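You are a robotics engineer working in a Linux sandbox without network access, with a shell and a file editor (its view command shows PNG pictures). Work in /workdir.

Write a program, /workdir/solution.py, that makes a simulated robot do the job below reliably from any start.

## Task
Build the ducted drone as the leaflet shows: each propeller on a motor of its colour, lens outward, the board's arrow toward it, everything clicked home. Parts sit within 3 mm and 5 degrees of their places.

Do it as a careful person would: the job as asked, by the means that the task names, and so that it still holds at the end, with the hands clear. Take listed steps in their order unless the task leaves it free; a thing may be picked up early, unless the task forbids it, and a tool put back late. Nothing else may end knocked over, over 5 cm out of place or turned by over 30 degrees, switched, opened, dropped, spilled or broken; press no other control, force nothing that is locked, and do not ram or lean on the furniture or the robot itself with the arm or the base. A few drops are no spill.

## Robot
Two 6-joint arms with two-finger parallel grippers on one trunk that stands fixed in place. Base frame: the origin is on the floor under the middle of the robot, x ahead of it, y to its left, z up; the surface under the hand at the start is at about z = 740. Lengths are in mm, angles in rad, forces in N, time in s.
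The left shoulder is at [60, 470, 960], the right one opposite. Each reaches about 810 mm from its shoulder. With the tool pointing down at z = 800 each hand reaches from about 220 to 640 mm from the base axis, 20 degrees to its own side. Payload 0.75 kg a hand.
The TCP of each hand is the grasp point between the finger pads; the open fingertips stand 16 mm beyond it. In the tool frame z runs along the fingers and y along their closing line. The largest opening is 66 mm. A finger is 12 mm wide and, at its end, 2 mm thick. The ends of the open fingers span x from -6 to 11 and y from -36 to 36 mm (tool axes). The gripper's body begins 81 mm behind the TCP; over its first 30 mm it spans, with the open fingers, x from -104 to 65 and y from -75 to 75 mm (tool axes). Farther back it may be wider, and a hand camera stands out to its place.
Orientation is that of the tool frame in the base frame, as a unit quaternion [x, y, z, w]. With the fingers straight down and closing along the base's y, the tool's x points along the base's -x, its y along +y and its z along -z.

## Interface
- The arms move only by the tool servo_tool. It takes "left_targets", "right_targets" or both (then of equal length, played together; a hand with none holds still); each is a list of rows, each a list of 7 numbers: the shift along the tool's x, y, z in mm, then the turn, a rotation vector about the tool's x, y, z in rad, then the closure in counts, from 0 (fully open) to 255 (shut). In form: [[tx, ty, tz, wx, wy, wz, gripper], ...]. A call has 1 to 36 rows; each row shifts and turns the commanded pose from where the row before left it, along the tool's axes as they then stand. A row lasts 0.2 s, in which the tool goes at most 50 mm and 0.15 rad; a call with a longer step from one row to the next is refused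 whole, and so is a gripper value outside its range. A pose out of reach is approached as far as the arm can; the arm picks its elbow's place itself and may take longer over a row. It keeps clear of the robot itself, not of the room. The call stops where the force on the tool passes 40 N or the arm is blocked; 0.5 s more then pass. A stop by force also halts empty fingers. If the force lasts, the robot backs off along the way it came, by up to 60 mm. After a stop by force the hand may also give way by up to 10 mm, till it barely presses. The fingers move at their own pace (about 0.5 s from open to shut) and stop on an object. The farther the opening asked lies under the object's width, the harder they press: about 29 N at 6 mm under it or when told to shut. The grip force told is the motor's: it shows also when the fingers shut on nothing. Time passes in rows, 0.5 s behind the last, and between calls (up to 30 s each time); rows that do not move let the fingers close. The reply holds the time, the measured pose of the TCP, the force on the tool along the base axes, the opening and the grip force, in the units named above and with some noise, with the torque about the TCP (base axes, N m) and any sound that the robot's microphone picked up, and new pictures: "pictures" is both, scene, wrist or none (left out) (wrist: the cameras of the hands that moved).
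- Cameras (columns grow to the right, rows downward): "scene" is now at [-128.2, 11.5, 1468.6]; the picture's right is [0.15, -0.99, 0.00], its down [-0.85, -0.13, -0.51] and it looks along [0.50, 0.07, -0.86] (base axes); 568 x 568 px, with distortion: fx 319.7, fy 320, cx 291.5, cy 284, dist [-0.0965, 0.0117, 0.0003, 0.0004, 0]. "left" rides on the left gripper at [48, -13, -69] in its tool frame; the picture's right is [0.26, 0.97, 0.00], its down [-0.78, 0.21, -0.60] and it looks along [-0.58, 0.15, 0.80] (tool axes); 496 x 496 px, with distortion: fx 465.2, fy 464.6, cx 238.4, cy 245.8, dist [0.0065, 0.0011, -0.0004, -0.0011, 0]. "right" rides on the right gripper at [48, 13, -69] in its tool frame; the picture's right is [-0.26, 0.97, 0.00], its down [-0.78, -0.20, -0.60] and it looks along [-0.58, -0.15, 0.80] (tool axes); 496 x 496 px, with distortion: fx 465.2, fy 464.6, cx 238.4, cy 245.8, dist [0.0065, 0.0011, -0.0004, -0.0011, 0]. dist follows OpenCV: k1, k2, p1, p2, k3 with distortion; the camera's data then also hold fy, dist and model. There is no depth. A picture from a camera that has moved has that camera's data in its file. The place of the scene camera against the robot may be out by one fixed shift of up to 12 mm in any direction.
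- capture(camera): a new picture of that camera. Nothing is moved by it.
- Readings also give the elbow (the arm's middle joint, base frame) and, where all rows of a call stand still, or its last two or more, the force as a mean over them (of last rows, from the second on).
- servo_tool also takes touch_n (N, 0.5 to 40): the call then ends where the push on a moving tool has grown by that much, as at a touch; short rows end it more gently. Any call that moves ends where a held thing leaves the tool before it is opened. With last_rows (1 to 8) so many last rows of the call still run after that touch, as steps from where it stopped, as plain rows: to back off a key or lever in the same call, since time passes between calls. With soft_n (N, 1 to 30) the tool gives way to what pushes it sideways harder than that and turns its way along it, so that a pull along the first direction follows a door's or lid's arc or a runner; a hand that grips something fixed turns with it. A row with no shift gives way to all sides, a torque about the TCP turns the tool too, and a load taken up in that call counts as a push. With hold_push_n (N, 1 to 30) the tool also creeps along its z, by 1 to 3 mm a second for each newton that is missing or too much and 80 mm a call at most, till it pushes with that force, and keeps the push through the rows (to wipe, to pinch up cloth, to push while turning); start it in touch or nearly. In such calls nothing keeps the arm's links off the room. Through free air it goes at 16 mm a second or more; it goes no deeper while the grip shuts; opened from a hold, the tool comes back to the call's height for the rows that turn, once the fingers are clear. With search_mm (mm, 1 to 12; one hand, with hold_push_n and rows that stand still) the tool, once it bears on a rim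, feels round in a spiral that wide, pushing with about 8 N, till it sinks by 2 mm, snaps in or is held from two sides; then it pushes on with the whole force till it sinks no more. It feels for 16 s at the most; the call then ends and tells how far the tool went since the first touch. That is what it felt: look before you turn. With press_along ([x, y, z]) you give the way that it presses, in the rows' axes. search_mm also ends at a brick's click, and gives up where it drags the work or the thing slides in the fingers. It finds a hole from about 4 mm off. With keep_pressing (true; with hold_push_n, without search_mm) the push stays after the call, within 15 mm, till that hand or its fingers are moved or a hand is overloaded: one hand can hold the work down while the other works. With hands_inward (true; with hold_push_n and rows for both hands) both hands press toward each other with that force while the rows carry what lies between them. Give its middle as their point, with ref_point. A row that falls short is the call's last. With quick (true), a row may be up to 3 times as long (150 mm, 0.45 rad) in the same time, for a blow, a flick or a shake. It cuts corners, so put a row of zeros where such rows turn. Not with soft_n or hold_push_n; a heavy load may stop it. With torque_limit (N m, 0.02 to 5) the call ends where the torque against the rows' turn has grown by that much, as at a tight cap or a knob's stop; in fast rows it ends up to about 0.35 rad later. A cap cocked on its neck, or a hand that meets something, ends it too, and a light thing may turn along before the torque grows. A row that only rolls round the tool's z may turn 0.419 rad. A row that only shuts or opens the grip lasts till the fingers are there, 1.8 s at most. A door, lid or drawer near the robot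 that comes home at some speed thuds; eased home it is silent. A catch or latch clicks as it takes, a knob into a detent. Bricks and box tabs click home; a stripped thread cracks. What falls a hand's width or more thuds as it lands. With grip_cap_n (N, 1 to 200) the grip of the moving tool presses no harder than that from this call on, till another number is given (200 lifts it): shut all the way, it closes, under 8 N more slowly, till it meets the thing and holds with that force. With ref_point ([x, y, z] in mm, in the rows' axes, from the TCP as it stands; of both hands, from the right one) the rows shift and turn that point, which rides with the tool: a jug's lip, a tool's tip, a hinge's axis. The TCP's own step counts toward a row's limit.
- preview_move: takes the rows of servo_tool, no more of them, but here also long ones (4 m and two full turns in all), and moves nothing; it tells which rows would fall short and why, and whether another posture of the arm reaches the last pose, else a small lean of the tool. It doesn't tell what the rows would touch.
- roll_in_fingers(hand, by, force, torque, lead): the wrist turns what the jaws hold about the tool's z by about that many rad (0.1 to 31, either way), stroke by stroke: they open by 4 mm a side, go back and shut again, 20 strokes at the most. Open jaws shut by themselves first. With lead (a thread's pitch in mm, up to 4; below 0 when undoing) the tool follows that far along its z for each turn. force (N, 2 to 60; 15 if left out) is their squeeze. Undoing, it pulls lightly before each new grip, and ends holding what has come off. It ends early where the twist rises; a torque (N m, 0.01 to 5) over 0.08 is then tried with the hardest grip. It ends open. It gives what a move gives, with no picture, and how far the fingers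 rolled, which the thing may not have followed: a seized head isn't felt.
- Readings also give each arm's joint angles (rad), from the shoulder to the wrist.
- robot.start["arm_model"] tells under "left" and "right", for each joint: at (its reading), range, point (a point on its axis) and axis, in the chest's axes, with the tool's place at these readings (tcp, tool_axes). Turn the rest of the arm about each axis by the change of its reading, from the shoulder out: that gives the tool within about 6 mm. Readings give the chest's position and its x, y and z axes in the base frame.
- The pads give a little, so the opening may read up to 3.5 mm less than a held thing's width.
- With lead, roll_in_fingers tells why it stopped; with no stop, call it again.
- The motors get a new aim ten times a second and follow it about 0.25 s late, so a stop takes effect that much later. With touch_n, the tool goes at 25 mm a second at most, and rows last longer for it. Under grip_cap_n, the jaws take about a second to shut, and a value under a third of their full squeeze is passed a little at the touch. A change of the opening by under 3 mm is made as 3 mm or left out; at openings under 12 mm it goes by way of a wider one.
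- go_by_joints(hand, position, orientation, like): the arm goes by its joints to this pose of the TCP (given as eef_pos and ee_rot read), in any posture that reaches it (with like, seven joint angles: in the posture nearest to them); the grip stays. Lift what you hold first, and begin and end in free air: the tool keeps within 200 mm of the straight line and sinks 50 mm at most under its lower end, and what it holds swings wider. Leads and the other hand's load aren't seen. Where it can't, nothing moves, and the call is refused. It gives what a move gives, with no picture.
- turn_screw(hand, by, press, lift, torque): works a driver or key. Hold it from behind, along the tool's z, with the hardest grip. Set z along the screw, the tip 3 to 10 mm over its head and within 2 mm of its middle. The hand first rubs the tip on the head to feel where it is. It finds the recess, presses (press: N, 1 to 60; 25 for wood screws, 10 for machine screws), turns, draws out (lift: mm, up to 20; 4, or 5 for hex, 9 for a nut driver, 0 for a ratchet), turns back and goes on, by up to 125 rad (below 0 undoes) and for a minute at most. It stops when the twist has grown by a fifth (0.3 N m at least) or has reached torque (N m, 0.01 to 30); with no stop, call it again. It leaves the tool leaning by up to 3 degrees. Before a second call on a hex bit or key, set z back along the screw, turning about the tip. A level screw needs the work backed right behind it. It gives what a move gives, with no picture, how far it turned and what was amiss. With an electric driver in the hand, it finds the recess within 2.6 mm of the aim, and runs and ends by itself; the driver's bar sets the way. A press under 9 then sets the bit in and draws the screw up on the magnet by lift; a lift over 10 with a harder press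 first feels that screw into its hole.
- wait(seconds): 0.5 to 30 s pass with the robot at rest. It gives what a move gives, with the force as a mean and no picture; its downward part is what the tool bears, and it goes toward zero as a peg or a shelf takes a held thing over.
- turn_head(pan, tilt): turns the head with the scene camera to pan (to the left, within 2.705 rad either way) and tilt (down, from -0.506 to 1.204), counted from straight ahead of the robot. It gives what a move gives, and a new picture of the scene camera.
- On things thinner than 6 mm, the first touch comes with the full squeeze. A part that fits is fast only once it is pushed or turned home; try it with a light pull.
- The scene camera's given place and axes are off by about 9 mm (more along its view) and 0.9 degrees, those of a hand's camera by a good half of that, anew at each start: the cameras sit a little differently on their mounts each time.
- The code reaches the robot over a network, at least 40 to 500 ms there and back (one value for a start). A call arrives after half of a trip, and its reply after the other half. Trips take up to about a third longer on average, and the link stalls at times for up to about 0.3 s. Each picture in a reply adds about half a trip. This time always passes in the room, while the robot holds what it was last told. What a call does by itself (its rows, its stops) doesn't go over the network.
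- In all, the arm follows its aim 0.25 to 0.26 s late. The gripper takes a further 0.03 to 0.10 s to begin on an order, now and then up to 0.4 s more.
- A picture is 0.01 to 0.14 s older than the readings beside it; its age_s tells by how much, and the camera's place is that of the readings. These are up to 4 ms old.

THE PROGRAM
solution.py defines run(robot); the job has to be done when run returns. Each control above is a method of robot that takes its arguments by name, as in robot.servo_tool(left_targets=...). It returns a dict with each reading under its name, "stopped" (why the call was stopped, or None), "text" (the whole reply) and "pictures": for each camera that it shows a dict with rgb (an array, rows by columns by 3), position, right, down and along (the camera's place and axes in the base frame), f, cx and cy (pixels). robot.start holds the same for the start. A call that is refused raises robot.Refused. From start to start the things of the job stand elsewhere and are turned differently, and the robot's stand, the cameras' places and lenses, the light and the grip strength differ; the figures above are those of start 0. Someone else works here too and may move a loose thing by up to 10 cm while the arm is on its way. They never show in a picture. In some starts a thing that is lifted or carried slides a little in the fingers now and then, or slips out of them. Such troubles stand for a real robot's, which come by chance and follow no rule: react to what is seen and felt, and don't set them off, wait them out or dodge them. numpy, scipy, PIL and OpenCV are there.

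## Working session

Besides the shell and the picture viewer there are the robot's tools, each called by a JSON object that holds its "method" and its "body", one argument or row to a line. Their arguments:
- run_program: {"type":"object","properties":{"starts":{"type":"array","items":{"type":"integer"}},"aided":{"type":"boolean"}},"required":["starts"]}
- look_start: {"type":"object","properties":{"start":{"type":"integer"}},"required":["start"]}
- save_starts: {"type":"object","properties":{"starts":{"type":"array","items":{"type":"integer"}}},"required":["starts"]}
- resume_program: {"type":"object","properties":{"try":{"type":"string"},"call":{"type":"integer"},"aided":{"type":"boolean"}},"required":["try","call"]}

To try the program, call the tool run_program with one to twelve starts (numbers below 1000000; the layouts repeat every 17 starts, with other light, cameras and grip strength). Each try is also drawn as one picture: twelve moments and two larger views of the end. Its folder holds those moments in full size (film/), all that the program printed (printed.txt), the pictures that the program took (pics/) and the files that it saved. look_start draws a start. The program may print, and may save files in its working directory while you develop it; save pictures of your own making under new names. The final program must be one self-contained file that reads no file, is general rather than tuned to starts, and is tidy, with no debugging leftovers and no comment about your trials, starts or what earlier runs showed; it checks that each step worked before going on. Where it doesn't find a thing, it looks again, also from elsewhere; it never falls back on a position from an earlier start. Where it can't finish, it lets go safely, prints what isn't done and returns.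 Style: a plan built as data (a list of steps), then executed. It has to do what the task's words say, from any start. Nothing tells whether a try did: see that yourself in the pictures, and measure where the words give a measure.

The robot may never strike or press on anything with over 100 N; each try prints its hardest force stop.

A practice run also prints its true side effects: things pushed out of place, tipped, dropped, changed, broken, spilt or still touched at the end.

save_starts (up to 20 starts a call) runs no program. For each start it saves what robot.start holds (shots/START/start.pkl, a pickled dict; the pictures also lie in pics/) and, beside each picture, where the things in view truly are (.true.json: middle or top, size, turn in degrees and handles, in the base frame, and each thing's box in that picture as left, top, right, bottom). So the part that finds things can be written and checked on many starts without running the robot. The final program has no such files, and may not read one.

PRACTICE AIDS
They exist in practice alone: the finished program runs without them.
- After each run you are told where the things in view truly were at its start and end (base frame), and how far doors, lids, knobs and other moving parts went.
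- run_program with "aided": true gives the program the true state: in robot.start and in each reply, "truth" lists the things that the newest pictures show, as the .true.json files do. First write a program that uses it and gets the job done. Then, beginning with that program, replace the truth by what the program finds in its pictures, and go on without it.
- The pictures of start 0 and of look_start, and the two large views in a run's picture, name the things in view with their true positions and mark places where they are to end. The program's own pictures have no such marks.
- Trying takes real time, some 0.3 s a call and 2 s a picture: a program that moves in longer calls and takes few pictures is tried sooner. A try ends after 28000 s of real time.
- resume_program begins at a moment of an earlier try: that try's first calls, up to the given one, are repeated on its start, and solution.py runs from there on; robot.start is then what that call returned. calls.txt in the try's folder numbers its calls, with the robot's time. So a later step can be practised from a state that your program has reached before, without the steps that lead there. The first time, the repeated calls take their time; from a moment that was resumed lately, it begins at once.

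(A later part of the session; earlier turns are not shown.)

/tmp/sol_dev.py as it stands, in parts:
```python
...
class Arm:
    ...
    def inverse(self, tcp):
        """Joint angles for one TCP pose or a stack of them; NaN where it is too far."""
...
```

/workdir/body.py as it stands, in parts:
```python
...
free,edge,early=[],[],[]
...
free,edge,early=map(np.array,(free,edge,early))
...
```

View /workdir/v/m.png

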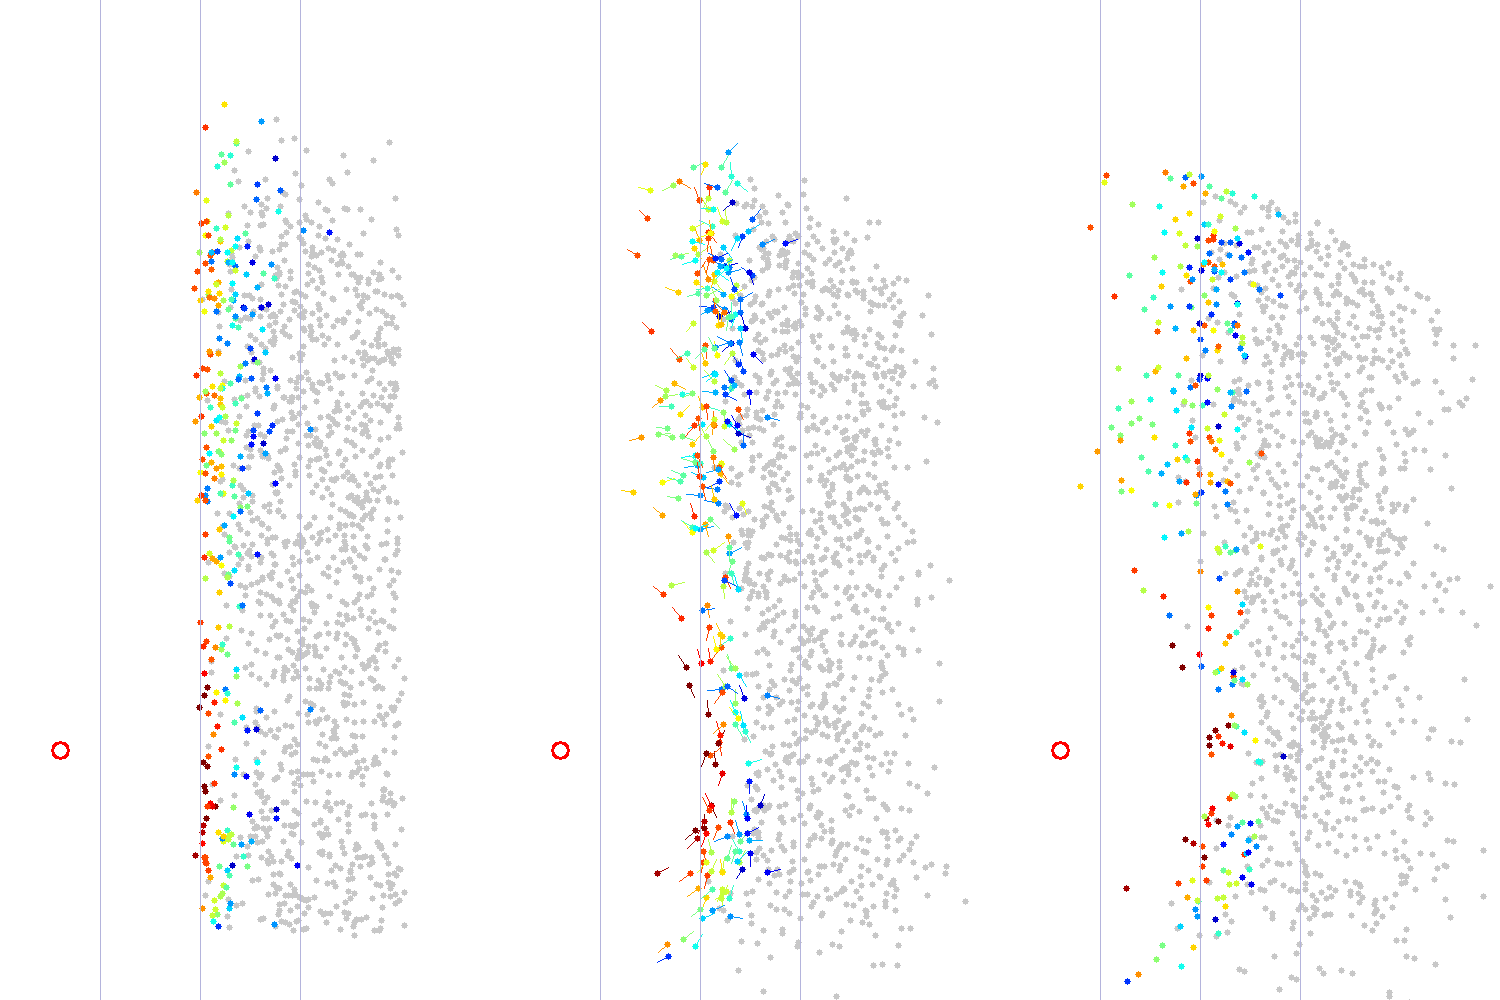

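```bash
cd /workdir; cat > body2.py <<'E'
from body import *
from scipy.optimize import least_squares
np.set_printoptions(precision=0,suppress=True)
def clear(p,T):
    X,Z=p[:2]; b=p[2:].reshape(-1,4); b=np.vstack([b,b*(1,-1,1,1)])
    c=np.einsum('nij,kj->nki',T[:,:3,:3],b[:,:3])+T[:,None,:3,3]
    dx,dz=c[...,0]-X,c[...,2]-Z
    d=np.where((dx>0)&(dz>0),np.hypot(dx,dz),np.maximum(dx,dz))
    return (d-b[:,3]).min(1)
F=np.concatenate([free,edge@np.eye(4)+np.array([[0,0,0,0],[0,0,0,0],[0,0,0,25],[0,0,0,0.]])])
F=F[F[:,0,3]<330]
best=None
for seed in range(30):
    rng=np.random.default_rng(seed)
    b=np.array([[0,30,-5,25],[0,35,-50,35],[50,20,-70,35],[-80,20,-100,35],[0,55,-100,40],[0,0,-160,50]],float)+rng.normal(0,10,(6,4))
    p0=np.r_[175+rng.normal(0,10),830+rng.normal(0,20),b.ravel()]
    r=least_squares(lambda p:np.r_[clear(p,edge),np.minimum(clear(p,F),0),0.03*(p-p0)],p0,loss='soft_l1',f_scale=3,max_nfev=60)
    if best is None or r.cost<best.cost: best=r
p=best.x; print(best.cost,p[:2]); print(p[2:].reshape(-1,4))
e=clear(p,edge); print(np.percentile(e,[0,2,10,50,90,98,100]),np.percentile(clear(p,F),[0,1,3]))
for T,v in zip(edge,e):
    if v>7: print(T[:3,3],(A.inverse(T)*57.3),v.round())
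E
python body2.py
```

```text
1768.980730591431 [162. 825.]
[[   5.   19.   49.   25.]
 [   2.   29.   -0.   33.]
 [  45.   27.  -88.   32.]
 [  -1.   38.  -44.   46.]
 [ -36.  -24. -181.  116.]
 [ -13.    5. -178.   61.]]
[-29.  -6.  -3.   0.   6.  11.  41.] [-29.  -4.  -1.]
[ 221. -470.  856.] [  5. -23. 156.  -5.  47. -93.] 11.0
[ 216. -526.  876.] [  7. -24. 155. -27.  55. 114.] 11.0
[ 199. -428.  893.] [ 34. -32. 154. -14.  61. -72.] 9.0
[ 225. -409.  789.] [ 21.  -2. 158.  -1.  22.  16.] 13.0
[ 258. -483.  804.] [ 27.   2. 157. -57.  37. 144.] 9.0
[ 195. -576.  872.] [-64. -24. 156.  29.  52.  71.] 19.0
[ 209. -477.  852.] [ -2. -24. 157.  -1.  47. 147.] 9.0
[ 207. -538.  878.] [-36. -28. 154.  11.  53. -88.] 9.0
[ 204. -415.  888.] [ 43. -29. 154. -20.  60. 111.] 11.0
[ 218. -447.  859.] [  2. -22. 155.   6.  49.  72.] 10.0
[ 251. -561.  795.] [-26.   1. 150.   1.  28. 156.] 41.0
[ 273. -146.  780.] [ 71.  42.  92. -29.  76. 147.] 11.0
[ 257. -450.  771.] [ 24.   8. 155. -47.  25. 136.] 9.0
[ 237. -487.  806.] [ -3.  -3. 152.  -3.  37. 164.] 26.0
[ 275. -203.  775.] [ 68.  35. 109. -34.  66. 148.] 8.0
[258.  96. 782.] [70. 45. 80.  4. 25. -7.] 7.0
[ 238. -424.  823.] [ 27. -11. 156. -20.  35.  97.] 11.0
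[303.  50. 791.] [  71.   47.   72.  -24.   49. -114.] 8.0
```

```bash
cd /workdir; ls; wc -l src/*; cat build.py mk.sh m_full.py
```

```text
an2.py
body.py
body2.py
build.py
calls.py
cam.py
dev.py
devtail.py
ed.py
idlib.py
kin.py
lay.py
m_full.py
m_probe.py
m_steps.py
m_survey.py
mk.sh
models.py
mont.py
nv.sh
off.py
old
pfit.py
pics
plan_test.py
pv.py
replay.py
rp.py
runs
s2.py
shares.py
shots
solution.py
src
start0
t1.py
t10.py
t11.py
t12.py
t2.py
t3.py
t4.py
t5.py
t6.py
t7.py
t8.py
t9.py
v
vis.py
  106 src/a_geometry.py
  177 src/b_shapes.py
  229 src/c_pictures.py
   82 src/c_s_kinds.py
  344 src/d_robot.py
  244 src/e_world.py
  234 src/f_choosing.py
  294 src/g_skills.py
  166 src/h_job.py
 1876 total
"""build.py [dev main file]: joins src/*.py into solution.py; with no argument it is the final form."""
import glob,sys,re
def source(): return ''.join(open(f).read() for f in sorted(glob.glob('/workdir/src/*.py')))
def final(): return ''.join(l for l in source().splitlines(True) if not l.rstrip().endswith('# dev')).rstrip('\n')+'\n'
def dev(main=None): return source()+'\n'+open('/workdir/devtail.py').read()+(open(main).read() if main else '')
if __name__=='__main__':
    a=sys.argv[1:]
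    open('/workdir/solution.py','w').write(final() if not a else dev(None if a[0]=='dev' else a[0]))
    compile(open('/workdir/solution.py').read(),'solution.py','exec')
#!/bin/bash
# mk.sh "step words,comma separated"
(cat m_full.py; echo "STEPS = '$1'.split(',')") > /tmp/main_dev.py && python build.py /tmp/main_dev.py
_run = run
def run(robot):
    if STEPS != ['']: PLAN[:] = [s for s in PLAN if any(k in s[0] for k in STEPS)]
    try: _run(Logged(robot))
    except Exception: traceback.print_exc()
    save_log(robot)
```

```bash
cd /workdir; cat src/a_geometry.py src/d_robot.py
```

```text
"""Builds the ducted drone with two arms, guided by the scene camera and the hand cameras.

Lengths are in mm and angles in rad, unless a name says degrees. A pose is a 4 x 4 matrix. The pose of a hand is
that of its tip frame: the tool's axes, with the origin midway between the fingertips.
"""
import itertools
from collections import namedtuple

import cv2
import numpy as np
from scipy import ndimage
from scipy.spatial.transform import Rotation

TABLE = 740.0
UP = np.array([0.0, 0.0, 1.0])


class Setback(Exception):
    """An attempt did not work; the step can be tried again."""


# ====================================================================== poses
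def rot(vector):
    return cv2.Rodrigues(np.asarray(vector, float).reshape(3))[0]


def rotvec(R):
    return Rotation.from_matrix(R).as_rotvec()


def rx(angle):
    return rot([angle, 0, 0])


def ry(angle):
    return rot([0, angle, 0])


def rz(angle):
    return rot([0, 0, angle])


def righting(direction):
    """The shortest turn that makes a direction point up."""
    axis = np.cross(direction, UP) + (1e-9, 0, 0)
    return rot(axis / length(axis) * np.arctan2(length(axis), direction[2]))


def pose(R=None, p=(0, 0, 0)):
    T = np.eye(4)
    T[:3, 3] = p
    if R is not None:
        T[:3, :3] = R
    return T


def flat(x=0.0, y=0.0, z=0.0, degrees=0.0):
    return pose(rz(np.radians(degrees)), (x, y, z))


def pointing_down(p, yaw_degrees, lean_degrees):
    """A hand at p whose fingers lean from straight down toward the given compass direction."""
    return pose(rz(np.radians(yaw_degrees)) @ ry(np.radians(180 - lean_degrees)), p)


def raised(T, height):
    return flat(z=height) @ T


def inv(T):
    return pose(T[:3, :3].T, -T[:3, :3].T @ T[:3, 3])


def apply(T, points):
    return np.asarray(points, float) @ T[:3, :3].T + T[:3, 3]


def nudge(step, about=(0, 0, 0)):
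    """The move made of a turn (step[:3]) round a point and a shift (step[3:])."""
    R = rot(step[:3])
    return pose(R, about - R @ about + step[3:])


def twist(T, about):
    """The turn round a point and the shift that make up the move T."""
    return np.r_[rotvec(T[:3, :3]), apply(T, about) - about]


def lever(R, origin, point):
    """Maps a small move given in the axes R round origin to the same move in base axes round point."""
    return np.block([[R, np.zeros((3, 3))], [np.cross(R.T, point - origin).T, R]])


def spread(degrees, mm):
    """The covariance of a small turn and shift."""
    return np.diag(np.r_[np.broadcast_to(np.radians(degrees), 3), np.broadcast_to(mm, 3)] ** 2)


def length(vector):
    return float(np.linalg.norm(vector))


def heading(vector):
    return float(np.degrees(np.arctan2(vector[1], vector[0])))


# ====================================================================== the robot
class Filter:
    """A Kalman filter over named groups of six small unknowns."""

    def __init__(self):
        self.slots, self.x, self.P = {}, np.zeros(0), np.zeros((0, 0))

    def __getitem__(self, key):
        return self.x[self.slots[key]]

    def reset(self, key, covariance):
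        if key not in self.slots:
            self.slots[key] = slice(len(self.x), len(self.x) + 6)
            self.x, self.P = np.pad(self.x, (0, 6)), np.pad(self.P, (0, 6))
        self.loosen(key, covariance, keep=0.0)

    def loosen(self, key, covariance, keep=1.0):
        slot = self.slots[key]
        self.x[slot] *= keep
        self.P[slot] *= keep
        self.P[:, slot] *= keep
        self.P[slot, slot] += covariance

    def rows(self, terms):
        H = np.zeros((6, len(self.x)))
        for key, slopes in terms:
            H[:, self.slots[key]] += slopes
        return H

    def update(self, H, noise, info, residual):
        """Take in a fit that was made under this filter's prior; residual() tells how far it lies from the estimate."""
        S = H @ self.P @ H.T + noise
        gain, left_over = self.P @ H.T @ np.linalg.inv(S), noise @ np.linalg.solve(S, residual())
        for _ in range(3):
            self.x += gain @ (residual() - left_over)
        across = H @ self.P
        self.P -= across.T @ np.linalg.solve(np.eye(6) + info @ S, info) @ across
        self.P = (self.P + self.P.T) / 2


class Thing:
    """A thing whose pose is estimated: in the base frame, or in the hand that holds it."""

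    def __init__(self, name, kind, beliefs, side=0):
        self.name, self.kind, self.beliefs = name, kind, beliefs
        self.mesh, self.cloud = kind.mesh, kind.mesh.cloud()
        self.holder = self.guess = self.seat = self.clicks = None
        self.last, self.tried = np.array([450, 280 * side, TABLE]), []

    def lose(self):
        """Forget the pose, but keep where to begin looking."""
        self.last = np.r_[self.middle[:2], TABLE]
        self.holder = self.guess = None

    def put(self, T, doubt, holder=None):
        """Start anew from a pose in the base frame; doubt is given in the holder's axes."""
        self.holder, self.guess = holder, T if holder is None else inv(holder.tip) @ T
        self.beliefs.reset(self.name, doubt)

    @property
    def local(self):
        return nudge(self.beliefs[self.name], apply(self.guess, self.kind.middle)) @ self.guess

    @property
    def pose(self):
        return self.local if self.holder is None else self.holder.tip @ self.local

    @property
    def middle(self):
        return apply(self.pose, self.kind.middle)

    def slopes(self, point):
        if self.holder is None:
            return [(self.name, lever(np.eye(3), self.middle, point))]
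        return [(self.name, lever(self.holder.tip[:3, :3], self.middle, point))] + self.holder.slopes(point)


class Head:
    """The scene camera."""

    def __init__(self, robot, beliefs):
        self.robot, self.beliefs, self.picture, self.angles = robot, beliefs, None, None

    def look(self, pan, tilt):
        if self.angles == (pan, tilt):
            reply = self.robot.capture(camera='scene')
        else:
            reply, self.angles = self.robot.turn_head(pan=pan, tilt=tilt), (pan, tilt)
            self.beliefs.reset('head', spread(0.8, 10))
        self.picture = Picture(reply['pictures']['scene'], self.picture and self.picture.white)

    @property
    def camera(self):
        return self.picture.pose @ nudge(self.beliefs['head'])

    def camera_slopes(self, point):
        return [('head', lever(self.camera[:3, :3], self.camera[:3, 3], point))]


class Arm:
    """One arm. Its joints are waist, shoulder, elbow, roll, wrist and twist; q holds their readings."""

    ELBOW, FOREARM, HAND, TIP = np.array([59.55, 0, 300]), 300.0, 199.7, flat(2.5, 0, 16)
    LOW, HIGH = np.array([-2.6, -1.0, 0.4, -2.8, 0.25, -2.9]), np.array([2.6, 1.19, 2.85, 2.8, 2.1, 2.9])
    STIFFNESS = np.array([150, 265, 227, 40, 100, 20]) * 1e3
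    SLACK, SCATTER = np.array([1, 7, 4, 1, 3, 1]) / 1000, np.array([1.6, 4, 5, 2.5, 4.5, 3]) / 1000
    DRIFT = spread(0.35, 1.0)

    def __init__(self, robot, side, beliefs):
        self.robot, self.side, self.beliefs, start = robot, side, beliefs, robot.start
        self.shoulder = np.add(start['arm_model'][side]['point'][1], (0, 0, start['chest position'][2]))
        self.signs = np.array([-1, 1, 1, -1, 1, -1] if side == 'left' else [1] * 6)
        self.read(start)
        self.picture = Picture(start['pictures'][side])
        self.picture.fresh = False
        self.mount = inv(self.forward(self.q)[0] @ self.TIP) @ self.picture.pose
        self.aim, self.closure, self.clicks, self.grasp = self.forward(self.q)[0], 0, 0, None
        self.way, self.learned = np.ones(6), {1: np.zeros(6), -1: np.zeros(6)}
        beliefs.reset(side + ' joints', np.diag(np.radians([1, 1, 1, 2, 2, 4]) ** 2))
        beliefs.reset(side + ' tool', spread(0.7, 2))
        beliefs.reset(side + ' drift', self.DRIFT)
        beliefs.reset(side + ' mount', spread(0.35, (3.5, 3.5, 8)))
        self.fingers = Thing(side + ' fingers', FINGERS, beliefs)
        self.fingers.put(self.tip, spread(0.05, 0.05), self)

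    # ---- kinematics
    def forward(self, q):
        """The TCP's pose at these joint angles, and its turn and shift for each joint's turn."""
        waist = rz(q[0])
        upper = waist @ ry(q[1])
        fore = upper @ ry(q[2] - np.pi / 2)
        rolled = fore @ rx(q[3])
        hand = rolled @ ry(q[4])
        elbow = self.shoulder + upper @ self.ELBOW
        wrist = elbow + fore[:, 0] * self.FOREARM
        tcp = wrist + hand[:, 0] * self.HAND
        axes = np.array([UP, waist[:, 1], waist[:, 1], fore[:, 0], rolled[:, 1], hand[:, 0]])
        arms = tcp - np.array([self.shoulder, self.shoulder, elbow, wrist, wrist, wrist])
        return pose(hand @ rx(q[5]) @ ry(np.pi / 2), tcp), np.vstack([axes.T, np.cross(axes, arms).T])

    def inverse(self, tcp):
        """Joint angles for one TCP pose or a stack of them; NaN where it is too far."""
        x, y, z = np.moveaxis(tcp[..., :3, 3] - self.HAND * tcp[..., :3, 2] - self.shoulder, -1, 0)
        out, upper, fore = np.hypot(x, y), length(self.ELBOW), self.FOREARM
        far, bend = np.hypot(out, z), np.arctan2(self.ELBOW[0], self.ELBOW[2])
        far = np.where((far < upper + fore - 0.5) & (far > 50), far, np.nan)
        waist = np.arctan2(y, x)
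        shoulder = np.arctan2(out, z) - np.arccos((upper ** 2 + far ** 2 - fore ** 2) / (2 * upper * far)) - bend
        elbow = np.pi - np.arccos((upper ** 2 + fore ** 2 - far ** 2) / (2 * upper * fore)) + bend
        c, s, cp, sp = np.cos(waist), np.sin(waist), np.sin(shoulder + elbow), -np.cos(shoulder + elbow)
        axes = np.stack([c * cp, s * cp, -sp, -s, c, 0 * c, c * sp, s * sp, cp], -1).reshape(np.shape(c) + (3, 3))
        M = axes @ tcp[..., :3, :3]
        return np.stack([waist, shoulder, elbow, np.arctan2(M[..., 1, 2], -M[..., 2, 2]),
                         np.arccos(np.clip(M[..., 0, 2], -1, 1)), np.arctan2(M[..., 0, 1], -M[..., 0, 0])], -1)

    @property
    def extra(self):
        return self.TIP @ nudge(self.beliefs[self.side + ' tool'] + self.beliefs[self.side + ' drift'])

    def tip_at(self, q):
        return self.forward(q + self.beliefs[self.side + ' joints'])[0] @ self.extra

    def solve(self, tip):
        """The readings at which the fingertips truly have this pose."""
        return self.inverse(tip @ inv(self.extra)) - self.beliefs[self.side + ' joints']

    def allows(self, q):
        return ((q > self.LOW) & (q < self.HIGH)).all(-1)

    def strain(self, tips):
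        """How awkward poses are for the arm: 0 if easy, infinite if it can't take them."""
        q = self.solve(tips)
        near = np.clip(1 - np.minimum(q - self.LOW, self.HIGH - q) / (0.3, 0.2, 0.45, 0.5, 0.25, 0.5), 0, 1)
        return np.where(self.allows(q), near ** 2 @ (30, 30, 40, 30, 30, 30) + np.abs(q[..., 5]), np.inf)

    @property
    def tip(self):
        return self.tip_at(self.q)

    @property
    def camera(self):
        return self.tip @ self.mount @ nudge(self.beliefs[self.side + ' mount'])

    def slopes(self, point):
        tcp, jacobian = self.forward(self.q + self.beliefs[self.side + ' joints'])
        tip = tcp @ self.extra
        local = lever(tip[:3, :3], tip[:3, 3], point)
        return [(self.side + ' joints', lever(np.eye(3), tcp[:3, 3], point) @ jacobian),
                (self.side + ' tool', local), (self.side + ' drift', local)]

    def allow_flex(self):
        """Allow for the arm giving under a load where its readings do not show it."""
        self.beliefs.loosen(self.side + ' drift', spread(0.25, 1.0))

    def sees(self, point, margin):
        return self.picture.fresh and self.picture.shows(apply(inv(self.camera), point), margin)

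    def swung(self, q, rise):
        """The readings at which the shoulder alone has raised the hand by so much."""
        return q + np.eye(6)[1] * rise / self.forward(q)[1][5, 1]

    def camera_slopes(self, point):
        camera = self.camera
        return self.slopes(point) + [(self.side + ' mount', lever(camera[:3, :3], camera[:3, 3], point))]

    # ---- readings
    def read(self, reply):
        """Take in a reply; the TCP's position sharpens the rounded joint angles."""
        q = np.array(reply[self.side + '_joint angles'])[[0, 1, 3, 4, 5, 6]] * self.signs
        tcp, jacobian = self.forward(q)
        told = pose(Rotation.from_quat(reply[self.side + '_ee_rot']).as_matrix(), reply[self.side + '_eef_pos'])
        weights = np.repeat([1000, 12], 3)
        rows = np.vstack([weights[:, None] * jacobian, 2000 * np.eye(6)])
        self.q = q + np.linalg.lstsq(rows, np.r_[weights * twist(told @ inv(tcp), tcp[:3, 3]), np.zeros(6)], rcond=None)[0]
        self.gap, self.stopped = reply[self.side + '_grip_width'], reply['stopped']
        self.force = np.array(reply[self.side + '_ft_force'])

    def take(self, reply):
        before = self.q
        self.read(reply)
        keep = np.exp(-length(self.q - before) / 0.7 - 0.003)
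        self.beliefs.loosen(self.side + ' drift', (1 - keep ** 2) * self.DRIFT, keep)
        self.clicks += any(sound in str(reply.get('heard')) for sound in ('snap', 'click'))
        self.picture.fresh = self.side in reply.get('pictures', {})
        if self.picture.fresh:
            self.picture = Picture(reply['pictures'][self.side], self.picture.white)
            self.picture.fresh = True
        self.fingers.mesh = fingers_shape(self.gap)
        if self.stopped:
            self.aim = self.forward(self.q)[0]

    # ---- moves
    def lag(self, q, way):
        """How far each joint comes to rest from its aim after turning the given way (-1 to 1)."""
        load = np.sin(q[1] + 0.2) + 0.7 * np.sin(q[1] + q[2])
        rising = np.array([-3, 4, -1, -4, -8, -5]) / 1000 + self.learned[1]
        falling = np.array([3, 12 + 21 * load, 17, 4, 4, 5]) / 1000 + self.learned[-1]
        return falling + (rising - falling) * (1 + way) / 2

    def send(self, aims, still=0, look=False, **limits):
        """Lead the motors' aim through these joint angles, a row for each."""
        rows = []
        for q in aims:
            start, end = self.aim, self.forward(q)[0]
            turn, shift = rotvec(start[:3, :3].T @ end[:3, :3]), end[:3, 3] - start[:3, 3]
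            n = int(max(length(turn) / 0.148, length(shift) / 49)) + 1
            rows += [[*((start[:3, :3] @ rot(turn * i / n)).T @ shift / n), *(turn / n)] for i in range(n)]
            self.aim = end
        rows = [[*map(float, row), self.closure] for row in rows + [[0] * 6] * still]
        while rows:
            pictures = 'wrist' if look and len(rows) <= 36 else 'none'
            self.take(self.robot.servo_tool(**{self.side + '_targets': rows[:36]}, pictures=pictures, **limits))
            rows = [] if self.stopped else rows[36:]

    def follow(self, path, trust=0.4, **options):
        """Move through these joint readings, leading each joint by its lag, and learn the lag anew.

        A joint that is to stay has its aim drawn back a little, so that it does not slip on.
        """
        start, way = self.q, np.zeros(6)
        idle, aims = self.inverse(self.aim) - self.way * self.SLACK, []
        for i, q in enumerate(path):
            ahead = path[min(i + 1, len(path) - 1)] - (path[i - 2] if i > 1 else start)
            way = np.where(np.abs(ahead) > 0.001, np.sign(ahead), way)
            aims.append(np.where(way == 0, idle + q - start, q - self.lag(q, way)))
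        self.send(aims, **options)
        self.way = way
        for sign in 1, -1:
            surprise = np.clip(self.q - path[-1], -0.012, 0.012) * (way == sign) * (not self.stopped)
            self.learned[sign] = np.clip(self.learned[sign] + trust * surprise, -0.015, 0.015)

    def route(self, start, goal, speed):
        """Joint readings from start to the pose goal, a row apart, with the fingertips on a straight line."""
        end, origin = self.solve(goal), self.tip_at(start)[:3, 3]
        if not self.allows(end):
            raise Setback(f'the {self.side} arm cannot reach')
        rows = max(length(goal[:3, 3] - origin) / speed, np.abs(end - start).max() / 0.12)
        time = np.linspace(0, 1, int(1.25 * rows + 2.5) + 1)[1:]
        share = 0.5 * time + 0.25 * (1 - np.cos(np.pi * time))
        blended = start + share[:, None] * (end - start)
        tips = np.array([self.tip_at(q) for q in blended])
        tips[:, :3, 3] = origin + share[:, None] * (goal[:3, 3] - origin)
        straight = self.solve(tips)
        smooth = self.allows(straight[len(share) // 4:]).all() and np.abs(straight - blended).max() < 0.6
        return list(straight if smooth else blended)

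    def move(self, *goals, speed=40.0, **options):
        """Go through these poses in free air."""
        path = [self.q]
        for goal in goals:
            path += self.route(path[-1], goal, speed)
        self.follow(path[1:], **options)
        if self.stopped:
            raise Setback(f'the {self.side} arm was stopped: {self.stopped}')

    def trim(self, goal, point, slack, tries=5):
        """Bring the hand nearer to goal() with those joints that promise most; slack is the spread allowed at point."""
        weights = np.diag(slack) ** -0.5
        for _ in range(tries):
            error = weights * twist(goal() @ inv(self.tip), point)
            if np.abs(error).max() < 1:
                return
            jacobian, options = weights[:, None] * self.slopes(point)[0][1], []
            for used in list(itertools.product((0, 1), repeat=6))[1:]:
                J = jacobian * used
                step = np.linalg.solve(J.T @ J + 300 * np.eye(6), J.T @ error)
                left_over = ((error - J @ step) ** 2).sum() + ((J * self.SCATTER) ** 2).sum() / 3
                options.append((left_over + 99 * (np.abs(step).max() < 0.002), step))
            step = min(options, key=lambda option: option[0])[1]
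            q0, w0 = self.q, self.way  # dev
            self.follow([self.q + step * 0.6, self.q + step], trust=0.5, still=1)
            note('   trim', error / weights * DEG, 'way', w0.astype(int), 'ask', np.round(1000 * step, 1), 'got', np.round(1000 * (self.q - q0), 1))  # dev

    def press(self, point, force, rows=4, **options):
        """Press straight down on a point by leading each joint as far as its softness asks."""
        lead = self.slopes(point)[0][1][5] * -force / self.STIFFNESS
        start = self.inverse(self.aim)
        end = np.where(np.abs(lead) > 0.003, self.q + lead - self.lag(self.q, np.sign(lead)), start)
        self.send([start + (end - start) * (i + 1) / rows for i in range(rows)], **options)

    def relax(self):
        """Stop pressing, without a move."""
        self.send([self.q - self.lag(self.q, 0)])
        self.way = np.zeros(6)

    def look(self):
        self.send([], still=1, look=True)

    def ask_gap(self, gap):
        """Set the opening that the fingers take during the next rows."""
        self.closure = int(np.clip(round(255 * (1 - gap / 66)), 0, 255))

    def set_gap(self, gap, **options):
        self.ask_gap(gap)
        self.send([], still=3, **options)

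    def jump(self, tip):
        """Go to a pose by the joints, which also makes the motors' aim known."""
        q = self.solve(tip)
        self.aim = self.forward(q - self.lag(q, 0))[0]
        self.take(self.robot.go_by_joints(hand=self.side, position=self.aim[:3, 3].tolist(),
                                          orientation=Rotation.from_matrix(self.aim[:3, :3]).as_quat().tolist()))
```

```bash
cd /workdir; cat src/c_s_kinds.py src/e_world.py
```

```text
# ====================================================================== kinds of things
class Grasp:
    """A way to hold a part: the fingers' pose in its frame, the width they shut on, the opening to come with, how poor a
    choice it is, and by how many degrees the pads are askew to its sides."""

    def __init__(self, tip, width, gap, cost, skew=0):
        self.tip, self.width, self.gap, self.cost, self.skew = tip, width, gap, cost, skew

    def moved(self, T):
        return Grasp(T @ self.tip, self.width, self.gap, self.cost, self.skew)

    def fits(self, gap):
        """Whether the opening read is that of fingers shut on the part."""
        return max(self.width - 4, 0.4) < gap < self.width + 2.5 + 0.35 * self.skew


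def pinches(point, width, yaws, leans, gap=None, cost=0.0, skew=0):
    """Ways to pinch a part from above at a point of it."""
    return [Grasp(pointing_down(np.add(point, (0, 0, 3 * abs(np.sin(np.radians(lean))))), yaw + turn, lean), width,
                  gap or min(width + 20 + skew / 2, 66), cost + 0.3 * abs(lean) - 0.1 * lean + skew, skew)
            for yaw in yaws for turn in {-skew, skew} for lean in leans]


def along(reach, height, width):
    """Ways to lift an oblong part that are off its middle or askew."""
    return [grasp for x, skew in itertools.product((-reach, 0, reach), (0, 20)) if x or skew
            for grasp in pinches((x, 0, height), width, ENDS, LEANS, None, 10 * bool(x), skew)]


class Kind:
    """What is known of a kind of thing.

    It is spotted by a blob of its colour that lies at anchor and is about blob mm in radius. It looks the same after
    a turn of period degrees (0: any turn). rests are the ways it may lie, the usual one first; stand is how far above
    the parts tray's floor it is served.
    """

    def __init__(self, mesh, colour=None, blob=0.0, period=360, anchor=None, rests=(np.eye(3),), tilt=1.0, stand=0.0,
                 mistaken=(), grasps=(), holds=(), pushes=()):
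        self.mesh, self.colour, self.blob, self.period = mesh, colour, blob, period
        self.rests, self.tilt, self.stand, self.mistaken = rests, tilt, stand, mistaken
        self.grasps, self.holds, self.pushes = list(grasps), list(grasps) + list(holds), list(pushes)
        self.doubt = spread((tilt, tilt, 6), (6, 6, 0.3 + tilt / 2 + stand / 2))
        self.middle = np.array([0, 0, mesh.points[:, 2].max() / 2])
        self.radius = np.linalg.norm(mesh.points - self.middle, axis=1).max()
        self.anchor = self.middle if anchor is None else np.array(anchor, float)


LEANS = (0, 8, 16, 24, 32, 40, -8, -16, -24)
ROUND, SQUARE, ENDS, FLANKS = range(0, 360, 15), (0, 90, 180, 270), (0, 180), (90, 270)
UPRIGHT, OVER, SIDES = [np.eye(3)], [rx(np.pi)], [rx(np.pi / 2), rx(-np.pi / 2)]

FINGERS = Kind(fingers_shape(66))
FINGERS.middle, FINGERS.radius = np.array([0, 0, -10.0]), 30.0
STANDS = [(4, 62, 5, 15), (4, -62, 7, 18)] + [(x, y, 4, 13) for x in (-112, -64) for y in (-52, 52)]
PARTS_TRAY = Kind(tray_shape(145, 110, STANDS), SLATE, 110, 180, tilt=0.1)
DUCT_TRAY = Kind(tray_shape(125, 125), SLATE, 110, 90, tilt=0.1)
CHASSIS = Kind(chassis_shape(), YELLOW, 13, anchor=(NOSE, 0, 12), tilt=0.1, mistaken=(180,),
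               grasps=[g for x, y in MOTORS for g in pinches((x, y, 10), 18.4, ROUND, LEANS[:5], 34)])
BOARD = Kind(board_shape(), RED, 15, rests=UPRIGHT + OVER, stand=8, mistaken=(90, 180, 270),
             grasps=pinches((0, 0, 1.0), 29, SQUARE, LEANS), pushes=pinches((0, 0, 5.7), 0, ROUND, LEANS, 1))
CAMERA = Kind(camera_shape(), YELLOW, 14, anchor=(0, 0, 15), rests=UPRIGHT + OVER + SIDES + [ry(-np.pi / 2)],
              mistaken=(90, 180, 270), grasps=pinches((0, 0, 14), 22, ENDS, LEANS),
              holds=pinches((4, 0, 13), 28, FLANKS, LEANS, cost=15),
              pushes=pinches((0, 0, 26), 0, ROUND, LEANS, 1))
CANOPY = Kind(canopy_shape(), WHITE, 26, 180, anchor=(0, 0, 20), rests=UPRIGHT + OVER + SIDES[:1],
              grasps=pinches((0, 0, 11), 38, ENDS, LEANS), pushes=pinches((0, 0, 19), 0, ROUND, LEANS, 1),
              holds=along(24, 11, 38) + [g for x in (-30.8, 30.8) for g in pinches((x, 0, 20.5), 2.5, FLANKS, LEANS, 16, 25)])
ANTENNA = Kind(antenna_shape(), PURPLE, 10, anchor=(0, 0, 45), rests=[ry(np.radians(87)), np.eye(3)], tilt=8.0,
               grasps=pinches((0, 0, 41), 15.6, ROUND, LEANS), pushes=pinches((0, 0, 55), 0, ROUND, LEANS, 1),
               holds=[g.moved(flat(degrees=roll) @ pose(ry(np.pi / 2))) for roll in ROUND
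                      for g in pinches((-22, 0, -3), 4.4, ENDS, LEANS[:3] + (-8, -16), 18)])
PROPELLERS = {colour: Kind(propeller_shape(colour, hand), colour, 22, 180, tilt=2.0, stand=8,
                           grasps=pinches((0, 0, 2), 10.7, ENDS, LEANS, 30), pushes=pinches((0, 0, 9), 0, ROUND, LEANS, 1))
              for colour, hand in ((PINK, -1), (GREEN, 1))}
DUCT = Kind(duct_shape(), BLUE, 43, 0, pushes=pinches((0, 0, 12), 20, ROUND, LEANS[:3], 66),
            grasps=[g for yaw in ROUND for g in pinches(rz(np.radians(yaw)) @ (41.5, 0, 14), 3, (yaw - 90, yaw + 90), LEANS, 18)])
BATTERY = Kind(battery_shape(), RED, 22, 180, anchor=(0, 0, 16), rests=UPRIGHT + SIDES[:1],
               grasps=pinches((0, 0, 12), 30, ENDS, LEANS) + pinches((0, 0, 12), 58, FLANKS, LEANS, cost=15),
               holds=along(17, 12, 30), pushes=pinches((0, 0, 24), 0, ROUND, LEANS, 1))


# ====================================================================== seeing
CELL = 2.5
GRID = np.stack(np.meshgrid(np.arange(150, 800, CELL), np.arange(-620, 620, CELL), indexing='ij'), -1)


def plan_view(eye, image, height):
    """A picture's map as seen from straight above at a height; NaN outside the picture."""
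    points = apply(inv(eye.camera), np.dstack([GRID, np.full(GRID.shape[:2], height)]))
    pixels = np.where(points[..., 2:] > 50, eye.picture.project(points), -9).astype(np.float32)
    return cv2.remap(image.astype(np.float32), pixels[..., 0], pixels[..., 1], cv2.INTER_LINEAR, borderValue=np.nan)


def blurred(image, mm):
    return ndimage.gaussian_filter(np.nan_to_num(image), mm / CELL, truncate=2.5)


def on_level(eye, pixel, height):
    """Where the line of sight through a pixel meets a height."""
    camera = eye.camera
    ray = camera[:3, :3] @ eye.picture.rays(pixel)
    return camera[:3, 3] + ray * (height - camera[2, 3]) / ray[2]


class World:
    """All that is known of the things and of where the hands and cameras truly are."""

    def __init__(self, robot):
        self.beliefs = beliefs = Filter()
        self.head, self.left, self.right = Head(robot, beliefs), Arm(robot, 'left', beliefs), Arm(robot, 'right', beliefs)
        self.arms, self.edge = (self.right, self.left), None
        kinds = {'parts tray': PARTS_TRAY, 'duct tray': DUCT_TRAY, 'chassis': CHASSIS, 'battery': BATTERY,
                 'flight board': BOARD, 'nose camera': CAMERA, 'canopy': CANOPY, 'antenna': ANTENNA,
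                 **{f'pink propeller {n}': PROPELLERS[PINK] for n in (1, 2)},
                 **{f'green propeller {n}': PROPELLERS[GREEN] for n in (1, 2)},
                 **{f'duct {n}': DUCT for n in (1, 2, 3, 4)}}
        self.things = {name: Thing(name, kind, beliefs, 0 if kind is CHASSIS else 1 if 'duct' in name else -1) for name, kind in kinds.items()}
        self.chassis, self.trays = self.things['chassis'], (self.things['parts tray'], self.things['duct tray'])

    def known(self, *but):
        """The things whose places are known; what is mounted counts as a part of the chassis."""
        return [thing for thing in self.things.values() if thing.guess is not None and thing.seat is None and thing not in but]

    @property
    def clicks(self):
        return self.left.clicks + self.right.clicks

    def held(self, arm):
        return next((thing for thing in self.known() if thing.holder is arm), None)

    def empty_arms(self):
        return [arm for arm in self.arms if self.held(arm) is None]

    def mount(self, thing, seat):
        thing.seat = seat
        self.chassis.mesh = join([self.chassis.mesh, thing.mesh.moved(seat)])
        self.chassis.cloud = np.vstack([self.chassis.cloud, apply(seat, thing.cloud)])

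    def orient_tray(self):
        """The parts tray's rim looks the same from both ends; the parts on its stands tell which end is which."""
        tray = self.trays[0]
        served = np.array([thing.middle for thing in self.known() if thing.kind.stand])
        if tray.guess is not None and len(served) and apply(inv(tray.pose), served)[:, 0].mean() > 0:
            tray.guess = tray.guess @ flat(degrees=180)

    def floor(self, point):
        """The height of the table or tray under a point."""
        for tray in self.trays:
            if tray.guess is not None and (np.abs(apply(inv(tray.pose), point)) < tray.mesh.points.max(0))[:2].all():
                return TABLE + 5
        return TABLE

    def scenery(self, eye, but):
        view = inv(eye.camera)
        things = [thing for thing in self.known() + [self.left.fingers, self.right.fingers] if thing is not but]
        return Layer(eye.picture, [thing.mesh.moved(view @ thing.pose) for thing in things
                                   if in_view(apply(view, thing.middle), 1.3 * thing.kind.radius, eye.picture)])

    def compare(self, eye, thing, scenery):
        """Fit a thing to a picture near its expected pose: the fit, how odd it is, and a function to accept it."""
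        view, middle, picture = inv(eye.camera), thing.middle, eye.picture
        about, expected = apply(view, middle), view @ thing.pose
        H = self.beliefs.rows(thing.slopes(middle)) - self.beliefs.rows(eye.camera_slopes(middle))
        H = np.kron(np.eye(2), view[:3, :3]) @ H
        grain = 0.07 + 0.4 * length(about) / picture.focal[0]
        slant = 1.5 * grain / min(thing.kind.radius, 60)
        noise = spread(np.degrees(slant), (grain, grain, 0.4 * slant * length(about)))
        doubt = H @ self.beliefs.P @ H.T + noise
        result = fit(thing.mesh, scenery, expected, doubt, about, first_guess(thing.mesh, scenery, expected, doubt, about))

        def residual():
            return twist(result.pose @ inv(thing.pose) @ eye.camera, about)

        oddness = residual() @ np.linalg.solve(doubt, residual())
        DEBUG.update(thing=thing, result=result, odd=oddness, res=residual())  # dev
        return result, oddness, lambda: self.beliefs.update(H, noise, result.info, residual)

    def track(self, eye, thing, leeways=((3, 3), (9, 12))):
        """Refine a thing's pose from the newest picture, allowing for more and more of a move.

        True if it is seen, False if it is missing, None if too little of it would show.
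        """
        beliefs, scenery = self.beliefs, self.scenery(eye, thing)
        showing = np.count_nonzero(Outline(thing.mesh.moved(inv(eye.camera) @ thing.pose), scenery, 3.5).sign)
        if showing < 10:
            return None
        before, options = beliefs.P.copy(), []
        for i, leeway in enumerate(((0, 0),) + tuple(leeways)):
            self.allow_move(thing, *leeway)
            if i and eye is not self.head and thing.holder is not eye:
                eye.allow_flex()
            result, oddness, accept = self.compare(eye, thing, scenery)
            report(eye, 'track')  # dev
            if result.share > 0.5 + 0.05 * i and result.hits >= 10 and oddness < 30:
                options.append((result.share - 0.06 * i, beliefs.P.copy(), accept))
                if result.share > 0.72:
                    break
        beliefs.P = before
        if options:
            _, beliefs.P, accept = max(options, key=lambda option: option[0])
            accept()
        return bool(options) or (None if showing < 25 else False)

    def allow_move(self, thing, degrees, mm):
        """Allow for a thing having slid on its support, or between the fingers that hold it."""
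        tilt = thing.kind.tilt * min(mm / 3, 1)
        self.beliefs.loosen(thing.name, spread(degrees * np.array([0.4, 1, 0.4]), mm * np.array([0.5, 0.1, 0.5])) if thing.holder
                            else spread((tilt, tilt, degrees), (mm, mm, tilt)))

    def spots(self, eye, thing, near):
        """Places where a thing's colour shows and nothing known explains it, the likeliest first."""
        kind, picture, height, scenery = thing.kind, eye.picture, TABLE + 15, self.scenery(eye, thing)

        def covered(materials, margin):
            return ndimage.binary_dilation(plan_view(eye, scenery.mask(materials), height) > 0, iterations=margin)

        if kind.colour in HUES:
            alike = [c for c in HUES if abs((HUES[c][0] - HUES[kind.colour][0] + 180) % 360 - 180) < 30]
            image = plan_view(eye, picture.likeness(kind.colour), height) * ~covered(alike, 3)
        else:
            shade = plan_view(eye, picture.likeness(PLAIN), height)
            light = shade > np.nanpercentile(np.r_[shade[40:200].ravel(), 0], 75) - 0.3
            shade -= blurred(shade * light, 90) / (blurred(1.0 * light, 90) + 1e-3)
            if kind.colour == WHITE:
                on_dark = ndimage.binary_erosion(covered([SLATE], 1), iterations=3) * (shade + 0.35) / 0.2
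                on_table = ~covered([SLATE, BLACK], 5) * (shade > -0.45) * (np.abs(shade) - 0.03) / 0.1
                image = np.clip(on_dark + on_table, 0, 1) * (plan_view(eye, picture.vivid, height) < 0.25)
            else:
                image = np.clip((-shade - 0.25) / 0.3, 0, 1)
        response = blurred(image, 0.6 * kind.blob) - blurred(image, 1.3 * kind.blob)
        peaks = (response == ndimage.maximum_filter(response, int(1.5 * kind.blob / CELL) | 1)) & (response > 0.012)
        promise = np.sqrt(response[peaks]) / (1 + (np.linalg.norm(GRID[peaks] - near[:2], axis=1) / 260) ** 4)
        return [np.r_[GRID[peaks][i], height] for i in np.argsort(-promise)[:6] if promise[i] > 0.1 * promise.max()]

    def guesses(self, eye, thing, scenery, spot, rests):
        """The likeliest poses of a thing at a spot of the picture, out of all turns and the given ways of lying."""
        kind, picture, view = thing.kind, eye.picture, inv(eye.camera)
        pixel, scale = picture.project(apply(view, spot)), picture.focal[0] / length(apply(view, spot))
        floor = TABLE if thing in self.trays else self.floor(spot)
        step, trials = np.clip(np.degrees(10 / (scale * kind.radius)), 6, 15), []
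        for rest in rests:
            period = kind.period if rest[2, 2] > 0.9 else 360
            for yaw in np.linspace(0, period, max(round(period / step), 1), endpoint=False):
                T = pose(rz(np.radians(yaw)) @ rest)
                anchor = apply(T, kind.anchor)
                height = floor + 0.7 * kind.stand * (floor > TABLE) + anchor[2] - apply(T, kind.mesh.points)[:, 2].min()
                T[:3, 3] = on_level(eye, pixel, height) - anchor
                shift, score = Outline(thing.mesh.moved(view @ T), scenery, 3).best_shift(scale * (0.7 * kind.blob + 4))
                T[:3, 3] = on_level(eye, pixel + shift, height) - anchor
                trials.append((score, T))
        twins = [other.middle for other in self.known(thing) if other.kind.colour == kind.colour]
        return [T for score, T in sorted(trials, key=lambda trial: -trial[0])[:5]
                if score > 0.15 and all(length(apply(T, kind.middle) - twin) > 12 for twin in twins)]

    def choose(self, eye, thing, scenery, guesses):
        """Of several poses, the one that fits best after a little shifting and turning: its fit and the pose."""
        kind, options = thing.kind, []
        for T in guesses:
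            thing.put(T, kind.doubt)
            result = self.compare(eye, thing, scenery)[0]
            found = eye.camera @ result.pose
            pixel = eye.picture.project(apply(result.pose, kind.middle))
            T = flat(degrees=np.degrees(rotvec(found[:3, :3] @ T[:3, :3].T)[2])) @ T
            T[:3, 3] += on_level(eye, pixel, thing.middle[2]) - apply(T, kind.middle)
            options.append((result, T))
            report(eye, '  option')  # dev
        return max(options, key=lambda option: option[0].merit)

    def search(self, eye, thing, spots):
        """Look for a thing at these spots of the newest picture. True if it is found."""
        thing.guess = thing.holder = None
        kind, scenery, options = thing.kind, self.scenery(eye, thing), []
        for rests, spot in itertools.product((kind.rests[:1], kind.rests[1:]), spots):
            guesses = self.guesses(eye, thing, scenery, spot, rests)
            if guesses:
                result, T = self.choose(eye, thing, scenery, guesses)
                middle, (weak, strong) = apply(result.pose, kind.middle), np.linalg.eigvalsh(result.info[3:5, 3:5])
                if (result.share > 0.65 and result.hits > 0.5 * kind.radius * eye.picture.focal[0] / length(middle)
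                        and eye.picture.shows(middle, 15) and weak > 0.05 * strong):
                    options.append((result.merit, T))
                    if result.share > 0.85:
                        break
        if options:
            thing.put(max(options, key=lambda option: option[0])[1], kind.doubt)
            self.tell_turn(eye, thing)
            result, _, accept = self.compare(eye, thing, scenery)
            report(eye, 'found')  # dev
            if result.share > 0.6:
                self.beliefs.loosen(thing.name, spread((0, 0, 20), (50, 50, 0)))
                accept()
                return True
        thing.guess = None
        return False

    def tell_turn(self, eye, thing):
        """Turn a thing that looks much the same from several sides if it fits the picture better so. True if it does."""
        if not thing.kind.mistaken:
            return False
        scenery, merits, guess = self.scenery(eye, thing), [], thing.guess
        turned = [guess @ flat(degrees=degrees) for degrees in (0,) + thing.kind.mistaken]
        before = self.beliefs.P.copy()
        self.allow_move(thing, 1, 0.5)
        for thing.guess in turned:
            merits.append(self.compare(eye, thing, scenery)[0].merit)
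        best = np.argmax(merits - 2 * np.sign(np.arange(len(merits))))
        thing.guess = turned[best]
        if not best:
            self.beliefs.P = before
        note('   turn', thing.name, np.round(merits))  # dev
        return best > 0

    def measure_edge(self):
        """Find the table's near edge in the scene picture, as x = edge[0] * y + edge[1]."""
        shade = plan_view(self.head, self.head.picture.likeness(PLAIN), TABLE)
        light = ndimage.binary_opening(shade > np.nanpercentile(shade[40:200, 100:-100], 75) - 0.45, np.ones((3, 9)))
        y, x = GRID[0, 120:-120:8, 1], GRID[light.argmax(0), 0, 0][120:-120:8] - CELL / 2
        slope = np.median((x[12:] - x[:-12]) / (y[12:] - y[:-12]))
        self.edge = slope, np.median(x - slope * y)


def in_view(point, radius, picture):
    """Whether a ball, given in the camera's frame, reaches into the picture."""
    return bool((np.abs(point[:2]) - 1.4 * radius < point[2] * picture.size / picture.focal * 0.55).all())
```

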